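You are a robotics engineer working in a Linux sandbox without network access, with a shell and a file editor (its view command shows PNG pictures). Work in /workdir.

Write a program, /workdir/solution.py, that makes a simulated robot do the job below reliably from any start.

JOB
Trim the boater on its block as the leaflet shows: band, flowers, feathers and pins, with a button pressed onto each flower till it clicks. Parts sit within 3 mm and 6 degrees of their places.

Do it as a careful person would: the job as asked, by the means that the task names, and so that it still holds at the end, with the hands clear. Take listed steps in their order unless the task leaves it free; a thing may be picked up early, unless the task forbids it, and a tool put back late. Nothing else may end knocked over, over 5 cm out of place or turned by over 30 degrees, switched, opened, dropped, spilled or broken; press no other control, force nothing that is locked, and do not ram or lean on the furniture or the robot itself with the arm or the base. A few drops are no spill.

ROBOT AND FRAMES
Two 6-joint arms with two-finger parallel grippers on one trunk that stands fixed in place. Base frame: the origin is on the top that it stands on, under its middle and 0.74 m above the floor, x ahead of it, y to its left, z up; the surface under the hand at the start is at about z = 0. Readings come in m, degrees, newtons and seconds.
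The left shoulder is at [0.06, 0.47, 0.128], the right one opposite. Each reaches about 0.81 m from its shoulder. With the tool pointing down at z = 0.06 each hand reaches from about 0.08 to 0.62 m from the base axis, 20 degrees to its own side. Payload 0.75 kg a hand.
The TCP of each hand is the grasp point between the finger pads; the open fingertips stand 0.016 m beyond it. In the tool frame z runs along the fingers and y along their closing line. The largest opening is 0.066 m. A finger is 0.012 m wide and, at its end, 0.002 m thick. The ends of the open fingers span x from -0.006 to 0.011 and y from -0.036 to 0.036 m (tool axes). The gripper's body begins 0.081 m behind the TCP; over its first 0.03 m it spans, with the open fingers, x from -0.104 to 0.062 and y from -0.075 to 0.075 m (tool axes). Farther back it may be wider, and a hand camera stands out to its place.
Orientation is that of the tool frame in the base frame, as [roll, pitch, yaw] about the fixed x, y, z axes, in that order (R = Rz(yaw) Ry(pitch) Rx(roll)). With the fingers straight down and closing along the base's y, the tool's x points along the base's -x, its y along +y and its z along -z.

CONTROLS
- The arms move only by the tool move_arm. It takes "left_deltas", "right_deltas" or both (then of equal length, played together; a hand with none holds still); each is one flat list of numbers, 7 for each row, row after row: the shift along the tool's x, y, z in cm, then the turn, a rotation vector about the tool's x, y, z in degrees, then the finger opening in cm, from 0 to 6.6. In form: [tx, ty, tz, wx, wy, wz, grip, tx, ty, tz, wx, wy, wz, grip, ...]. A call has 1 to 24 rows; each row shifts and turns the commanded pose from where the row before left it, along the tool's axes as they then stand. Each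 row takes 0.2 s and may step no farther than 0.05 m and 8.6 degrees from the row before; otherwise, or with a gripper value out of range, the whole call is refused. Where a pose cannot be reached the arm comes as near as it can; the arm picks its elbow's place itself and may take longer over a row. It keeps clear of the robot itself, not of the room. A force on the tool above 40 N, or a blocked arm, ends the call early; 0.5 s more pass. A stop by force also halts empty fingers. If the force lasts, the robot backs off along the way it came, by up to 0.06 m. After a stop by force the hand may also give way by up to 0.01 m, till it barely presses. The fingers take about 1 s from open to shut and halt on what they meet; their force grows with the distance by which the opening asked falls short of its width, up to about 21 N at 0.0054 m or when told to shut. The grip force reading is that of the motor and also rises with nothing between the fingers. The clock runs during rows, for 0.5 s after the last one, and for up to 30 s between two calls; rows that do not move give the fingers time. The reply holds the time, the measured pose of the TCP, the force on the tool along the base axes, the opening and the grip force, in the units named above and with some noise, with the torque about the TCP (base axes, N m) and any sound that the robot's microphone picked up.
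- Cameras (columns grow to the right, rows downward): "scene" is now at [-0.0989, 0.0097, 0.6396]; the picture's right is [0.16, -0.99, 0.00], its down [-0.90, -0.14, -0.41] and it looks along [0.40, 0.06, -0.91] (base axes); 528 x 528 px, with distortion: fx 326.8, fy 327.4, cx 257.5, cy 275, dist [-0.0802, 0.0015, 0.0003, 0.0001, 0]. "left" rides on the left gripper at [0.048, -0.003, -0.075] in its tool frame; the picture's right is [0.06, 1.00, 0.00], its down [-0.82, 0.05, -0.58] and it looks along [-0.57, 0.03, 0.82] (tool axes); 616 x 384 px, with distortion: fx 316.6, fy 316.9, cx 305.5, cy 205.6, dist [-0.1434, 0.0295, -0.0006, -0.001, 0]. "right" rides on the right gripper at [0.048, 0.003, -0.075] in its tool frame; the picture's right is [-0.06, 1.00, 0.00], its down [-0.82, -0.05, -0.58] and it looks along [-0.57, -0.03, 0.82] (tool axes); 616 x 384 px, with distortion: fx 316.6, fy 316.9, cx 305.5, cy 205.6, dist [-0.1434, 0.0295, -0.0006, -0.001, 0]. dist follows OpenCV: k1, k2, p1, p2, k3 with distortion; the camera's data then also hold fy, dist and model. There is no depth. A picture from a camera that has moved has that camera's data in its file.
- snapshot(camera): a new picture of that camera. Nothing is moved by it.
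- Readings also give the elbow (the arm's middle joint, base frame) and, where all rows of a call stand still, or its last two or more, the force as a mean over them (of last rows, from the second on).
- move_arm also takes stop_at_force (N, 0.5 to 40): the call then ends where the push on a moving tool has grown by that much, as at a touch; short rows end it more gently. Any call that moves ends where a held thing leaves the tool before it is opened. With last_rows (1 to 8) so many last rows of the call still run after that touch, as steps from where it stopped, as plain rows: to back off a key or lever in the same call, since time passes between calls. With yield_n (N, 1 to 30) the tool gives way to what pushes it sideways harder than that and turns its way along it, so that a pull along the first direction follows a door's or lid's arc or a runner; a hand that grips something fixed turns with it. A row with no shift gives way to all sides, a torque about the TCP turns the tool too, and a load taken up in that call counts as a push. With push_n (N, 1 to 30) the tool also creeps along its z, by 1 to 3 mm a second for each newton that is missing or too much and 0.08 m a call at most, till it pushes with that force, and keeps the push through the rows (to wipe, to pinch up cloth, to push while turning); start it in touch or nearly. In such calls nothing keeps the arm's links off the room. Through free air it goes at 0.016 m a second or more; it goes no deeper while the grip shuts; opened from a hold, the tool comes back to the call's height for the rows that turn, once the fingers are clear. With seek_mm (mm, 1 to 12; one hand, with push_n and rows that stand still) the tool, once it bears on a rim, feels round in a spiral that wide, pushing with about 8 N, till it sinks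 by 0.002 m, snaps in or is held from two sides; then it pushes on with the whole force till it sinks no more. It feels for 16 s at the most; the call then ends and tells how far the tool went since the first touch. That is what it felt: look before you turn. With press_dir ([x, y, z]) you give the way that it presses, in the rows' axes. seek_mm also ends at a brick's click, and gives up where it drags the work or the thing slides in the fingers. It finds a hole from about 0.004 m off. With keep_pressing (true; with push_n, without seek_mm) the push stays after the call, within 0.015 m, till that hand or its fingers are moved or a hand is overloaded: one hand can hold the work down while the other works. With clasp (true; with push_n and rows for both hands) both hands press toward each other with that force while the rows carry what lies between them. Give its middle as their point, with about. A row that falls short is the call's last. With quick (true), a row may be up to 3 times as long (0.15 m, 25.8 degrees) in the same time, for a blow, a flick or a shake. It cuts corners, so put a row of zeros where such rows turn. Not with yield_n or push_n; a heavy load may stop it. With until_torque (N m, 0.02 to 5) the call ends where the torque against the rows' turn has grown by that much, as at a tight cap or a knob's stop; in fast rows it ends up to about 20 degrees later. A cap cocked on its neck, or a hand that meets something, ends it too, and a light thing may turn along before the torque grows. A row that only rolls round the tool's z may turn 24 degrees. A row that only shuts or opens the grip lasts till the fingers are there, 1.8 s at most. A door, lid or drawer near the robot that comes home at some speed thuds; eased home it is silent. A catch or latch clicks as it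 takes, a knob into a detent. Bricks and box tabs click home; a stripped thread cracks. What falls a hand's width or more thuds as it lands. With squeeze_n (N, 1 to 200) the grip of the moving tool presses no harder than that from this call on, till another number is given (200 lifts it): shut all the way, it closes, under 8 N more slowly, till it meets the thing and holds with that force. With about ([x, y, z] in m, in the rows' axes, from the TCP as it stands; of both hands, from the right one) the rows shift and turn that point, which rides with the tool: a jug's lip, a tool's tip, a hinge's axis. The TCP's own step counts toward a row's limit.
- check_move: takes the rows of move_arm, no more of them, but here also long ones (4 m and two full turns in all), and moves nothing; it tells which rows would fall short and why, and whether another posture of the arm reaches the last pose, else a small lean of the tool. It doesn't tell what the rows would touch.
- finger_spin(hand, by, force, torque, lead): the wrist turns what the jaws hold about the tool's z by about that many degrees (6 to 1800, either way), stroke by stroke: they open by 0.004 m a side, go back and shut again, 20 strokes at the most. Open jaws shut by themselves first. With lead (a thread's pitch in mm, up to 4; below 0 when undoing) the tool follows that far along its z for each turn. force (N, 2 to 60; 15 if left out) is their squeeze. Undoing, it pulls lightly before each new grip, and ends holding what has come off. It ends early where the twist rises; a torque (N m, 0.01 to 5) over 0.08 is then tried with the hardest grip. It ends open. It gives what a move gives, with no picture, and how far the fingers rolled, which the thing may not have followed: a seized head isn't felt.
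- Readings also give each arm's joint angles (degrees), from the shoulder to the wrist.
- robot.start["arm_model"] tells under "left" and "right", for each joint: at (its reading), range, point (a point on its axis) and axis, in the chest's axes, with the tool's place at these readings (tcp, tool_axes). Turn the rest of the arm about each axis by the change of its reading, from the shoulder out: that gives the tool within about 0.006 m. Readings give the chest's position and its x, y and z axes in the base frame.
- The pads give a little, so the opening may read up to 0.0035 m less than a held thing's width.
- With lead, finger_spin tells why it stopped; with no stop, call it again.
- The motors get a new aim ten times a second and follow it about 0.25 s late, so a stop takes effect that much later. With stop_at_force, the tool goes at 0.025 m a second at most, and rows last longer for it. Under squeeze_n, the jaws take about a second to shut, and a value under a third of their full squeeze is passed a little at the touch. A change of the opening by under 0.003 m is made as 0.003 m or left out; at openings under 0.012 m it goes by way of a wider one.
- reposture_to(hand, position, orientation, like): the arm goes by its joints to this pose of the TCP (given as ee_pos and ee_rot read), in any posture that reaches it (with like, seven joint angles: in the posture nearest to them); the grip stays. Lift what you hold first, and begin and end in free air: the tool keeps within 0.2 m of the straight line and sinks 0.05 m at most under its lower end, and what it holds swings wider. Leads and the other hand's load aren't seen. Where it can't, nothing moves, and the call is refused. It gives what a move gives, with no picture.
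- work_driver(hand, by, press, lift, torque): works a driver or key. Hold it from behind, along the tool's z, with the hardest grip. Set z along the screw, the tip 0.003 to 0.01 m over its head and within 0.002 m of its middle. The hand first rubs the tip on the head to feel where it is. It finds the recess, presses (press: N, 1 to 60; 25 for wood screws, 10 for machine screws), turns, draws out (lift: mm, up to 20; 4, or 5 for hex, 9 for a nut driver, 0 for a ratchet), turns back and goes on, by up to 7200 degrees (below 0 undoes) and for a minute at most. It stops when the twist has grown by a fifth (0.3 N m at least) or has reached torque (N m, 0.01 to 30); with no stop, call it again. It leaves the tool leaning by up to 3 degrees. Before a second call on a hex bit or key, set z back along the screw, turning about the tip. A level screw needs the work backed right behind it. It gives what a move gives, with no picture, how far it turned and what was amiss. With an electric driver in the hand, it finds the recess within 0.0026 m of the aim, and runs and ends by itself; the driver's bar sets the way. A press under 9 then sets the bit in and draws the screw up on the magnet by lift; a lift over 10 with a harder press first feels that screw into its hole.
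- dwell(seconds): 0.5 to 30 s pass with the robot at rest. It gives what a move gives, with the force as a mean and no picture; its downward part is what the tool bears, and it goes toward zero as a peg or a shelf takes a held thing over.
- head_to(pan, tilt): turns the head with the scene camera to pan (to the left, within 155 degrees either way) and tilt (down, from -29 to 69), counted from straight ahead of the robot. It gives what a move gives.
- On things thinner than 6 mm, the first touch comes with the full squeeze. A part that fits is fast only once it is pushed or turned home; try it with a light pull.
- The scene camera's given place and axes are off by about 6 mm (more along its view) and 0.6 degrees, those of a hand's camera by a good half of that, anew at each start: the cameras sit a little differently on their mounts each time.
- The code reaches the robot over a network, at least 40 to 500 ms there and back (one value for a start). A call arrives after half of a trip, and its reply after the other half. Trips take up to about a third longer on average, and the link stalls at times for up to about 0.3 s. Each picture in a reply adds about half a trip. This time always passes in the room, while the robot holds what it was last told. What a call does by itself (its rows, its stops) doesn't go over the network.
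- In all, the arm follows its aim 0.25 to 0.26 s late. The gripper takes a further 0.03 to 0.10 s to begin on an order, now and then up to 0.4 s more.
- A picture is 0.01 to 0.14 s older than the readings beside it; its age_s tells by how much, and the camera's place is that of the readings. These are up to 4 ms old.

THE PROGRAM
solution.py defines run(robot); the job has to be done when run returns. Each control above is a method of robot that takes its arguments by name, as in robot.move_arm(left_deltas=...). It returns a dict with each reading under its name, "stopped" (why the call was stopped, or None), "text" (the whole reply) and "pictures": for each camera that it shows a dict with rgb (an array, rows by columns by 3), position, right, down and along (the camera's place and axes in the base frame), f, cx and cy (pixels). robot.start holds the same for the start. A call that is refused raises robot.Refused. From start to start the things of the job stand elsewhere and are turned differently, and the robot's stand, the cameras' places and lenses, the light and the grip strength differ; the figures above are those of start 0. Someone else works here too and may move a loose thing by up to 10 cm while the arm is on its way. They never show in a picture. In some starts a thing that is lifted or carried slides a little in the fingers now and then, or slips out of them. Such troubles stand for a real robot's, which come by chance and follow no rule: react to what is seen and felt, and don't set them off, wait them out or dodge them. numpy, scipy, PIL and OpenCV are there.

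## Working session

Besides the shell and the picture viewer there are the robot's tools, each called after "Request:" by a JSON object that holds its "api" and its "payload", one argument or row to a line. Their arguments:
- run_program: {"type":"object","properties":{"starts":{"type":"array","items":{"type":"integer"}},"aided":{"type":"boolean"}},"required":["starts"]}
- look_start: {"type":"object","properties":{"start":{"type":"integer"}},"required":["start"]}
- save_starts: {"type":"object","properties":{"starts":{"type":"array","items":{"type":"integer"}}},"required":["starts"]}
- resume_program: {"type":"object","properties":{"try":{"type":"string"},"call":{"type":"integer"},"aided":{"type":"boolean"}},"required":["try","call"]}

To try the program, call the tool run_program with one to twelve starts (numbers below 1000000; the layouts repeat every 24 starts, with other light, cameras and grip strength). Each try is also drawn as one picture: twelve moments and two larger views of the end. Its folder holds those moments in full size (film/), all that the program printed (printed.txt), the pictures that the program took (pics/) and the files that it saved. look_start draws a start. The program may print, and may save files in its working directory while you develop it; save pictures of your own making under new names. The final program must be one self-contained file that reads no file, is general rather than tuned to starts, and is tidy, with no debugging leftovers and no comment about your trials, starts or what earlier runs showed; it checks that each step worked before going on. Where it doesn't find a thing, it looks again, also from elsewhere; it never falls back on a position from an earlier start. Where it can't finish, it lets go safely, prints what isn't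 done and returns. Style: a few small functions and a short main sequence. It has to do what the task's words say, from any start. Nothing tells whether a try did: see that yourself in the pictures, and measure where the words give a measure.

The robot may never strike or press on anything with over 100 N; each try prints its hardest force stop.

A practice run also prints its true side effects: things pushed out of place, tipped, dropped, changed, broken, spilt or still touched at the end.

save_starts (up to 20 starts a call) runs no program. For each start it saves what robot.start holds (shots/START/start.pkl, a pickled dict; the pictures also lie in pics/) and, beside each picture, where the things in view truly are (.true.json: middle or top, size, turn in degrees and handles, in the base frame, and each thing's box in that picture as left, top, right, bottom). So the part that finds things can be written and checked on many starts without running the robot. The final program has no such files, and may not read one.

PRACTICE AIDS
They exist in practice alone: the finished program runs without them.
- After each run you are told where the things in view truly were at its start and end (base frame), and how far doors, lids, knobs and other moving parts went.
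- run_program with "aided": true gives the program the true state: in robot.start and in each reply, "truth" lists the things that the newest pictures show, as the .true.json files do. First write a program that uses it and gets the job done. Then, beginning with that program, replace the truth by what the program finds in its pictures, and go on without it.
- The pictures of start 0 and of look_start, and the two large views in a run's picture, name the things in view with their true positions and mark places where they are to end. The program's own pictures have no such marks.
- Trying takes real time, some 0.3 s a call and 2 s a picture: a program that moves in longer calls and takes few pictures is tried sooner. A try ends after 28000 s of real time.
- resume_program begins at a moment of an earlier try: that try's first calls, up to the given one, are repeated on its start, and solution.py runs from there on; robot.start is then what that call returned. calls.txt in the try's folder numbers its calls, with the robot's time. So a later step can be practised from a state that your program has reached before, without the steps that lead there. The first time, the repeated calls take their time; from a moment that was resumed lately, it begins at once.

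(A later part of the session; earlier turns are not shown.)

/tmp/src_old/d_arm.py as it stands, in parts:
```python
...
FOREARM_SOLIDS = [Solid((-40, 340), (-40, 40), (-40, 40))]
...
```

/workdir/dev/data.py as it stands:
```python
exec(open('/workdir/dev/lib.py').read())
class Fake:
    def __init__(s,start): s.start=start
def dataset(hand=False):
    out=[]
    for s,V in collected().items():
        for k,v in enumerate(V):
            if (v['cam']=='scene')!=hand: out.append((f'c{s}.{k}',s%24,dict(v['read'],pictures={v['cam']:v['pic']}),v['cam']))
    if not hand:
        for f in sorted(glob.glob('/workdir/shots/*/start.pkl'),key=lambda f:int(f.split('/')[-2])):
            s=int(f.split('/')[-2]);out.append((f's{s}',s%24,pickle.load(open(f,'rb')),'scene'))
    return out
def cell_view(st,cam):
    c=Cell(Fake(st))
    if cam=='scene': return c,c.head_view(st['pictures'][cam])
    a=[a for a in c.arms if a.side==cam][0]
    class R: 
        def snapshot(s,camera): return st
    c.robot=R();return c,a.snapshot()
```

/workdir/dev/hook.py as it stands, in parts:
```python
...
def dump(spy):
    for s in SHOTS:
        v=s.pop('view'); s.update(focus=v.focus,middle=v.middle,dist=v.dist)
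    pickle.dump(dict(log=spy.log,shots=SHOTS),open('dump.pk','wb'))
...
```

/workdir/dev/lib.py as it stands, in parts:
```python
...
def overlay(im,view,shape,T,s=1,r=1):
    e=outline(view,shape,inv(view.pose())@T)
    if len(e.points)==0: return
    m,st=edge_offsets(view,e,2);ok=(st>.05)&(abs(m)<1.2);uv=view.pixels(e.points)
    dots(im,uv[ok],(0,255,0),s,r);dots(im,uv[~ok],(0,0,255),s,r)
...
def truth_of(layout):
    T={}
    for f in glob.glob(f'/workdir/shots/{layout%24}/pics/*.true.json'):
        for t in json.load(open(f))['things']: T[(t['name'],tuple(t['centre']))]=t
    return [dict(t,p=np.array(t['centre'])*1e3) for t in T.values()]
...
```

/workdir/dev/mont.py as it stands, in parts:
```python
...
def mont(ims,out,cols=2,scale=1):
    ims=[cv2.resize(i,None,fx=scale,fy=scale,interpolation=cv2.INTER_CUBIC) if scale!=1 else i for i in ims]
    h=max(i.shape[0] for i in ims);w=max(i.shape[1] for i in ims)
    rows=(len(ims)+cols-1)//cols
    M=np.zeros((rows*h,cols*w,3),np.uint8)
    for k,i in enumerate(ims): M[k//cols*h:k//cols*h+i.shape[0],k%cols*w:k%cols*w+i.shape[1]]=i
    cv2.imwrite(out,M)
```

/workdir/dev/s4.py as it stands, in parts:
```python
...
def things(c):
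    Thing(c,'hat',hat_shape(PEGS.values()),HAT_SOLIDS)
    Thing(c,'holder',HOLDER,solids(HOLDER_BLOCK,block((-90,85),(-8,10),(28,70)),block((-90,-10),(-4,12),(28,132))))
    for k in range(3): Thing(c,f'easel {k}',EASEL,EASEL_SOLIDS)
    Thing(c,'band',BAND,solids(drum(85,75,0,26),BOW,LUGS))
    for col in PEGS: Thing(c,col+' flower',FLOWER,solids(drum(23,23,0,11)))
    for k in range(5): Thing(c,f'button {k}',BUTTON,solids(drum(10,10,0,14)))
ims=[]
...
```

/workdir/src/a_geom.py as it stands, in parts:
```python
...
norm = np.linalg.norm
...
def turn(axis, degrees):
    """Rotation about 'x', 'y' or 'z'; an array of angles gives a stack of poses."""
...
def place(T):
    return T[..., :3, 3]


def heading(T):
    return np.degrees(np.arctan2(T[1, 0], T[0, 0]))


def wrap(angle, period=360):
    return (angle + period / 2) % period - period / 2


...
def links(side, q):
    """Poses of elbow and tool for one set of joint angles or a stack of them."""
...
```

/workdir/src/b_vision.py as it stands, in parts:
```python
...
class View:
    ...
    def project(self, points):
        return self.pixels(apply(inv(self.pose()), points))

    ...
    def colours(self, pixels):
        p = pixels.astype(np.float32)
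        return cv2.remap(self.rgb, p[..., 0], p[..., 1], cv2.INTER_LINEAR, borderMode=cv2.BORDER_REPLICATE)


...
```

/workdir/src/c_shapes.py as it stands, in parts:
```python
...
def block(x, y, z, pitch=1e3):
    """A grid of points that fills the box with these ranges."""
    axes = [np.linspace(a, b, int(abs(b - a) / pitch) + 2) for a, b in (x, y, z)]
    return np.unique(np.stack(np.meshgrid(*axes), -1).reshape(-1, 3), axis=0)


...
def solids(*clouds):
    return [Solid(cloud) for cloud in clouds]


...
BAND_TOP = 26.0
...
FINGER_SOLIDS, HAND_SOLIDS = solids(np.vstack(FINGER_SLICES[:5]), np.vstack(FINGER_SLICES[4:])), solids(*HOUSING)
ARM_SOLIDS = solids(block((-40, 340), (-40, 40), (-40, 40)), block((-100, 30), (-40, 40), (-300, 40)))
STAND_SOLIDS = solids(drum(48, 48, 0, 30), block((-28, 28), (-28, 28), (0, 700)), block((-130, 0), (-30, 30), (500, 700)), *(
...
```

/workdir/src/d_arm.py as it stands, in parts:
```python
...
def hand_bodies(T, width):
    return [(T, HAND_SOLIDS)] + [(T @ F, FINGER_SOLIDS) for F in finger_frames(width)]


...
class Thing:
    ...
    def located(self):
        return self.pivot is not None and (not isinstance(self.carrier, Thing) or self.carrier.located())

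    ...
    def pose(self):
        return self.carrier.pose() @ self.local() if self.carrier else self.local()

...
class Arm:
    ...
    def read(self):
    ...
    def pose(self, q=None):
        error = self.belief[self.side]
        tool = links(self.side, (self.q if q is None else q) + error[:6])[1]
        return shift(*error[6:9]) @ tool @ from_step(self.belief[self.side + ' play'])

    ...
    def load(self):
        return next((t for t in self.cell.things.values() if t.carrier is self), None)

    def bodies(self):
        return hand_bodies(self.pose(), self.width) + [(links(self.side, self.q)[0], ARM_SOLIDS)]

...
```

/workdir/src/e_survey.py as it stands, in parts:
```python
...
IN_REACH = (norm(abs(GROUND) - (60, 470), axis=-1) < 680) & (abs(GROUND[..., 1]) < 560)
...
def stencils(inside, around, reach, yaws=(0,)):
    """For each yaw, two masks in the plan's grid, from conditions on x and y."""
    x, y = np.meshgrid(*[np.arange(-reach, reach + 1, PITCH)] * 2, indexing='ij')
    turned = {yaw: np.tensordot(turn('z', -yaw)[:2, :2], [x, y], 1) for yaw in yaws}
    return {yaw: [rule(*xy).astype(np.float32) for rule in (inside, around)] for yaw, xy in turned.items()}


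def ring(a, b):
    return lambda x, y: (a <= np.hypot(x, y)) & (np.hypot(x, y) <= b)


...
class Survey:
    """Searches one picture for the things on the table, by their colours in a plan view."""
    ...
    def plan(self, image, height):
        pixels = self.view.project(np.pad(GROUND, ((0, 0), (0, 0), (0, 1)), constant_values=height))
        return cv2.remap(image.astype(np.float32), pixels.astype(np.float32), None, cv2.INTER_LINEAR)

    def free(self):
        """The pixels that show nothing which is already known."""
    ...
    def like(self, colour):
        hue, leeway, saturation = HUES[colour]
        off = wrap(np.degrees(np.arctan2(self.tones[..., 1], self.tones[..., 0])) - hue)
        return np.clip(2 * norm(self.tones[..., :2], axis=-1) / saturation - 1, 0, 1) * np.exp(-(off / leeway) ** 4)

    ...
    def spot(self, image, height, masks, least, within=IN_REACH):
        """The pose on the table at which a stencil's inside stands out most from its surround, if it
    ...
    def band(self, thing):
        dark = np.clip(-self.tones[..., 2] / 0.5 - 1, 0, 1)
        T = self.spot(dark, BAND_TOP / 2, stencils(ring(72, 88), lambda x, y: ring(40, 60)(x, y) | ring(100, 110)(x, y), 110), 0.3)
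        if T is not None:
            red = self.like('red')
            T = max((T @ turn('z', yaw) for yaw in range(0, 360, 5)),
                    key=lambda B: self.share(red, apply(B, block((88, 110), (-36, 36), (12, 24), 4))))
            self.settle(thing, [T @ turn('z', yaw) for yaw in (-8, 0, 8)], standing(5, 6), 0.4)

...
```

View /workdir/pics/a.png

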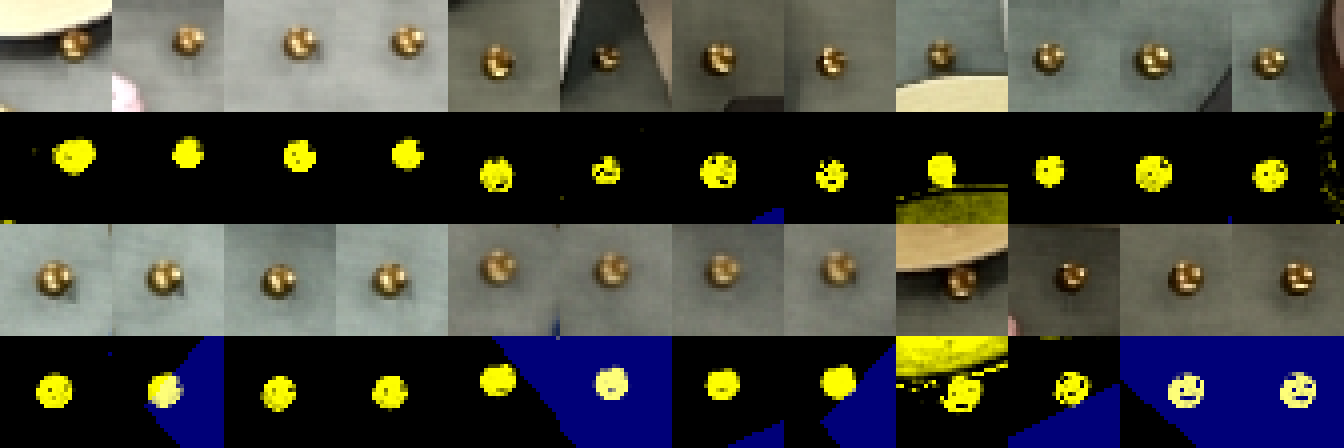

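```bash
cd /workdir; python3 - <<'E'
p='src/c_shapes.py';s=open(p).read()
s=s.replace("ARM_SOLIDS = solids(block((-40, 340), (-40, 40), (-40, 40)), block((-100, 30), (-40, 40), (-300, 40)))",
"FOREARM_SOLIDS = solids(block((-40, 340), (-40, 40), (-40, 40)))\nUPPER_ARM_SOLIDS = solids(block((-100, 0), (-40, 40), (-300, 40)))")
open(p,'w').write(s)
p='src/d_arm.py';s=open(p).read()
s=s.replace("""        return hand_bodies(self.pose(), self.width) + [(links(self.side, self.q)[0], ARM_SOLIDS)]""",
"""        elbow = links(self.side, self.q)[0]
        return hand_bodies(self.pose(), self.width) + [(elbow, FOREARM_SOLIDS),
                                                       (elbow @ turn('y', 90 - self.q[2]), UPPER_ARM_SOLIDS)]""")
open(p,'w').write(s)
p='src/e_survey.py';s=open(p).read()
s=s.replace("""        T = self.spot(dark, BAND_TOP / 2, stencils(ring(72, 88), lambda x, y: ring(40, 60)(x, y) | ring(100, 110)(x, y), 110), 0.3)
""","""        hoop = stencils(ring(72, 88), lambda x, y: ring(40, 60)(x, y) | ring(100, 110)(x, y), 110)
        T = self.spot(dark, BAND_TOP / 2, hoop, 0.25, IN_REACH & (self.plan(self.free(), 0) > 0.5))
""")
open(p,'w').write(s)
E
cat > dev/s6.py <<'E'
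exec(open('/workdir/dev/s4.py').read().split("ims=[]")[0])
R={};ims=[]
for name,l,st,cam in dataset():
    if name[-2:] in('.1','.2'): continue
    c,v=cell_view(st,cam);things(c);s=Survey(c,v);line=''
    tr=truth_of(l);im=big(v,1).copy()
    for t in c.things.values():
        kind=[w for w in t.name.split() if hasattr(s,w)][0]
        if t.name=='button 4': continue
        getattr(s,kind)(t)
        if t.located():
            overlay(im,v,t.shape,t.pose())
            key={'hat':'boater','easel':'leaflet'}.get(kind,t.name.replace(' flower',' felt') if kind=='flower' else kind)
            cand=[x for x in tr if key in x['name']]
            if kind!='easel' and cand:
                x=min(cand,key=lambda x:norm((x['p']-place(t.pose()))[:2]));e=norm((x['p']-place(t.pose()))[:2])
                dy=wrap(heading(t.pose())-x['yaw'],60 if kind=='flower' else 360) if kind in('flower','band','holder') else 0
                R.setdefault(t.name if kind=='flower' else kind,[]).append((s.last,e,abs(dy)))
                if e>22 or abs(dy)>9: line+=f' {t.name} {s.last:.2f} e{e:.0f} y{dy:.0f} |'
        elif kind!='easel': line+=f' {t.name} missing {s.last:.2f}|'
    if line: print(name,line);ims.append(im[60:420])
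mont(ims[:12],'pics/a.png',3)
np.set_printoptions(precision=2)
for k,a in R.items(): print(k,len(a),*np.percentile(a,[0,10,50,90,100],axis=0).T)
E
python3 dev/s6.py
```

```text
s3  blue flower 1.00 e7 y-19 |
s5  blue flower 0.99 e13 y-14 |
s6  yellow flower 0.86 e3 y11 | blue flower 0.93 e1 y24 |
s12  red flower 0.98 e6 y12 | button 3 0.66 e219 y0 |
s16  red flower 0.99 e9 y-27 | blue flower 0.99 e11 y-11 | button 3 0.84 e348 y0 |
s18  band 0.43 e24 y6 | red flower 0.98 e19 y28 | yellow flower 0.58 e167 y22 | button 3 0.61 e364 y0 |
s19  blue flower 1.00 e1 y11 |
s20  red flower 0.99 e3 y11 |
s21  button 3 0.84 e182 y0 |
s22  yellow flower 0.81 e10 y-11 |
s48  red flower 1.00 e5 y-11 |
s52  blue flower 1.00 e3 y10 |
s55  pink flower 0.97 e5 y-12 |
s56  yellow flower 0.95 e13 y-12 |Traceback (most recent call last):
  File "/workdir/dev/s6.py", line 10, in <module>
    getattr(s,kind)(t)
    ~~~~~~~~~~~~~~~^^^
  File "/workdir/src/e_survey.py", line 99, in easel
    behind = abs(GROUND[..., 0] - self.cell['hat'].pose()[0, 3] - 140) < 70
                                  ~~~~~~~~~~~~~~~~~~~~~^^
  File "/workdir/src/d_arm.py", line 57, in pose
    return self.carrier.pose() @ self.local() if self.carrier else self.local()
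                                                                   ~~~~~~~~~~^^
  File "/workdir/src/d_arm.py", line 54, in local
    return self.pivot @ from_step(self.belief[self.name]) @ self.offset
                                  ~~~~~~~~~~~^^^^^^^^^^^
  File "/workdir/src/b_vision.py", line 10, in __getitem__
    return self.mean[self.slots[name]]
                     ~~~~~~~~~~^^^^^^
KeyError: 'hat'
```

```bash
cd /workdir; cat > dev/s7.py <<'E'
exec(open('/workdir/dev/s4.py').read().split("ims=[]")[0])
ims=[]
for name,l,st,cam in dataset():
    if name[-2:] in('.1','.2'): continue
    c,v=cell_view(st,cam);things(c);s=Survey(c,v);s.hat(c['hat'])
    if not c['hat'].located() or name in('s18','s16','s21'):
        print(name,s.last);ims.append(np.vstack([big(v)[60:420],np.dstack([s.like('straw')*255,s.like('yellow')*255,s.like('gilt')*255]).astype(np.uint8)[60:420]]))
mont(ims,'pics/a.png',4,.75)
E
python3 dev/s7.py
```

```text
s16 0.9121616
s18 0.62847793
s21 0.90172154
s58 0.5
```

View /workdir/pics/a.png

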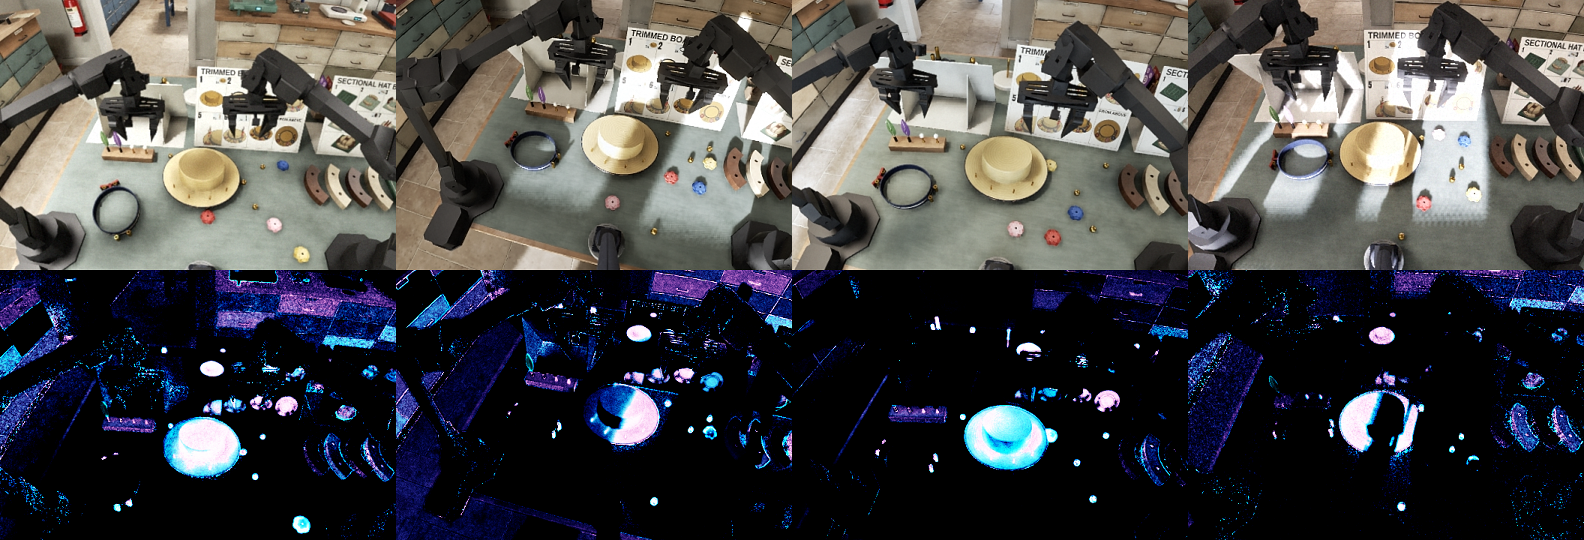

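```bash
cd /workdir; cat > dev/s8.py <<'E'
exec(open('/workdir/dev/data.py').read())
R=[]
for name,l,st,cam in dataset():
    if name[-2:] in('.1','.2'): continue
    c,v=cell_view(st,cam);g=block((60,420),(-400,400),(0,0),10);col=v.colours(v.project(g)[None])[0]
    R.append(((col.min(1)>225).mean(),name,st))
R.sort(key=lambda r:-r[0]);print([(round(a,2),b) for a,b,_ in R[:14]])
ims=[]
for _,n,st in R[:3]:
    P=st['pictures'];ims+=[cv2.resize(P['scene']['rgb'][130:430,30:510,::-1],(616,384))]+[P[k]['rgb'][:,:,::-1] for k in('left','right') if k in P]
mont(ims,'pics/a.png',3,.85)
E
python3 dev/s8.py
```

```text
[(np.float64(0.17), 's58'), (np.float64(0.01), 's18'), (np.float64(0.0), 'c26.0'), (np.float64(0.0), 's16'), (np.float64(0.0), 's0'), (np.float64(0.0), 'c37.0'), (np.float64(0.0), 's22'), (np.float64(0.0), 's1'), (np.float64(0.0), 's61'), (np.float64(0.0), 's9'), (np.float64(0.0), 's49'), (np.float64(0.0), 's53'), (np.float64(0.0), 'c28.0'), (np.float64(0.0), 'c36.0')]
```

View /workdir/pics/a.png

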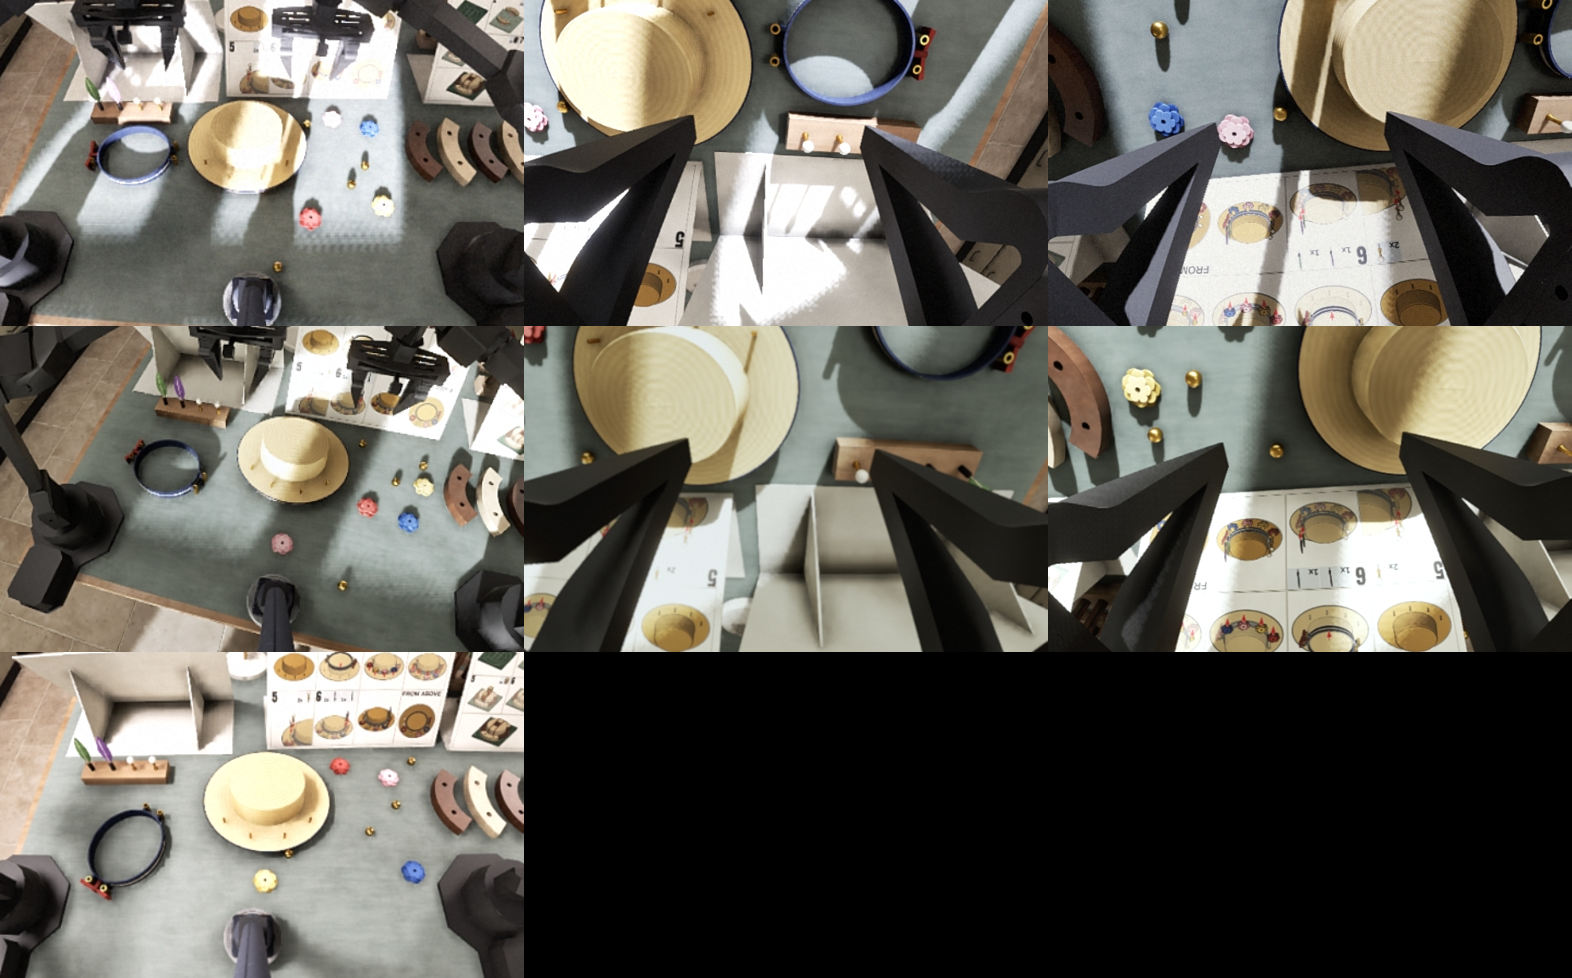

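```bash
cd /workdir; grep -n "def sink" -A22 /tmp/src_old/d_*.py | head -40; python3 - <<'E'
import pickle,glob
for f in sorted(glob.glob('runs/*/dump.pk')):
    try: D=pickle.load(open(f,'rb'))
    except Exception as e: print(f,e);continue
    for n,name,kw,r in D['log']:
        if 'heard' in r.get('text',''):
            print(f,n,[k for k in r if not k.startswith(('left','right'))],[l for l in r['text'].split('\n') if 'heard' in l],r.get('heard'));break
E
ls runs/012_start0; grep -n "snap" -B6 -A3 runs/01[0-2]*/printed.txt | cut -c1-200 | head -50
```

```text
145:    def sink(self, depth):
146-        """Go straight down by depth, giving up where something resists; return what is left."""
147-        start = self.pose()
148-        for step in np.linspace(0, depth, int(depth / 4) + 2)[1:]:
149-            self.line(shift(0, 0, -step) @ start, 2, free=False)
150-            sunk = start[2, 3] - self.pose()[2, 3]
151-            if step - sunk > 5:
152-                break
153-        return depth - sunk
154-
155-    def grip(self, opening, **options):
156-        self.opening = float(np.clip(opening, 0, 66))
157-        self.send([self.command] * 3, **options)
158-
159-    def clearance(self, path, skip=(), width=None, load=None):
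160-        """The least gap between the arm with its load and the room, for each set of joint angles."""
161-        path = np.atleast_2d(path)
162-        fingers = mirrored(FINGER, max(self.width, self.opening) if width is None else width)
163-        held = self.load()
164-        load = apply(held.local(), held.cloud) if held and load is None else load
165-        points = apply(self.pose(path), np.vstack([GRIPPER, *fingers] + ([] if load is None else [load])))
166-        forearm = apply(links(self.side, path)[0], [[x, 0, 0] for x in range(0, 301, 60)])
167-        skip = (*skip, held, self)
runs/011_start0/dump.pk 175 ['stopped', 'text', 'time', 'chest position', 'chest axes', 'head pan, tilt', 'heard', 'truth'] ['heard: snap'] snap
calls.txt
dump.pk
film
film.png
pics
printed.txt
solution.py
runs/011_start0/printed.txt-47- press 10 [ 0.9  0.3  1.5  2.3 -4.4 -0.1] [-0.7, 2.8, 8.9]
runs/011_start0/printed.txt-48- see 170 right button0 hat 0.00 it 1.00 mv [ 0.1  0.1  0.4  0.9 -1.5 -0.3] at [197.3 -14.   37.9   2.7  -6.2 -10.7] true [197. -15.  45.] 97.0 3
runs/011_start0/printed.txt-49- press 15 [ 0.7 -0.1  0.6  3.1 -6.5  0.5] [-0.2, 2.3, 13.7]
runs/011_start0/printed.txt-50- see 172 right button0 hat 0.00 it 0.04 mv [ 0. -0.  0. -0.  0.  0.] at [197.  -14.4  36.6   2.5  -6.8  -9.8] true [197. -15.  45.] 93.0 0
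runs/011_start0/printed.txt-51- press 20 [ 0.9 -0.5 -2.8  2.7 -7.1  1. ] [-1.1, 4.7, 16.6]
runs/011_start0/printed.txt-52- see 174 right button0 hat 0.00 it 0.33 mv [-0.  0.  0. -0.  0.  0.] at [197.1 -14.9  33.2   2.1  -7.3  -9.4] true [197. -15.  45.] 87.0 1
runs/011_start0/printed.txt:53:  [175] move_arm None heard: snap
runs/011_start0/printed.txt-54- press 25 [ 0.9 -0.3 -4.9  2.7 -8.   1.6] [1.4, 6.0, 27.1]
runs/011_start0/printed.txt-55- see 176 right button0 hat 0.00 it 0.37 mv [ 0.  0.  0. -0. -0.  0.] at [197.1 -14.7  31.1   2.   -8.2  -8.7] true [197. -15.  44.] 89.0 0
runs/011_start0/printed.txt-56- see 180 right button0 hat 0.90 it 0.95 mv [ 1.4  1.   2.1 -0.   0.9  0. ] at [198.3 -14.   33.5   2.   -7.4  -8.7] true [196. -15.  44.] 89.0 0
--
runs/011_start0/printed.txt-82- see 265 right button1 hat 0.95 it 0.00 mv [ 0.  0.  0.  0. -0. -0.] at [232.2 -67.8  35.8   0.2  -0.2  25.3] true [232. -69.  45.] 1.0 0
runs/011_start0/printed.txt-83-4.057402830002701
runs/011_start0/printed.txt-84- press 5 [-2.7  0.4 -1.3 -0.2 -3.8  0.1] [-2.0, -5.3, 10.5]
runs/011_start0/printed.txt-85- see 277 right button1 hat 0.00 it 0.00 mv [ 0.  0.  0.  0. -0. -0.] at [232.2 -67.8  35.8   0.2  -0.2  25.3] true [232. -68.  45.] 1.0 1
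runs/011_start0/printed.txt-86- press 10 [-2.6  0.5 -1.2 -0.2 -3.8 -0. ] [-0.1, -0.1, 16.7]
runs/011_start0/printed.txt-87- see 279 right button1 hat 0.00 it 0.00 mv [ 0.  0.  0.  0. -0. -0.] at [232.2 -67.8  35.8   0.2  -0.2  25.3] true [232. -68.  45.] 1.0 1
runs/011_start0/printed.txt:88:  [280] move_arm None heard: snap
runs/011_start0/printed.txt-89- press 15 [-2.3  0.2  0.  -0.2 -3.6  0.1] [-1.3, -0.9, 18.3]
runs/011_start0/printed.txt-90- see 281 right button1 hat 0.00 it 0.00 mv [ 0.  0.  0.  0. -0. -0.] at [232.2 -67.8  35.8   0.2  -0.2  25.3] true [232. -69.  44.] 1.0 0
runs/011_start0/printed.txt-91- press 20 [-2.4  0.2  0.  -0.2 -3.7  0.1] [0.7, 1.5, 27.4]
```

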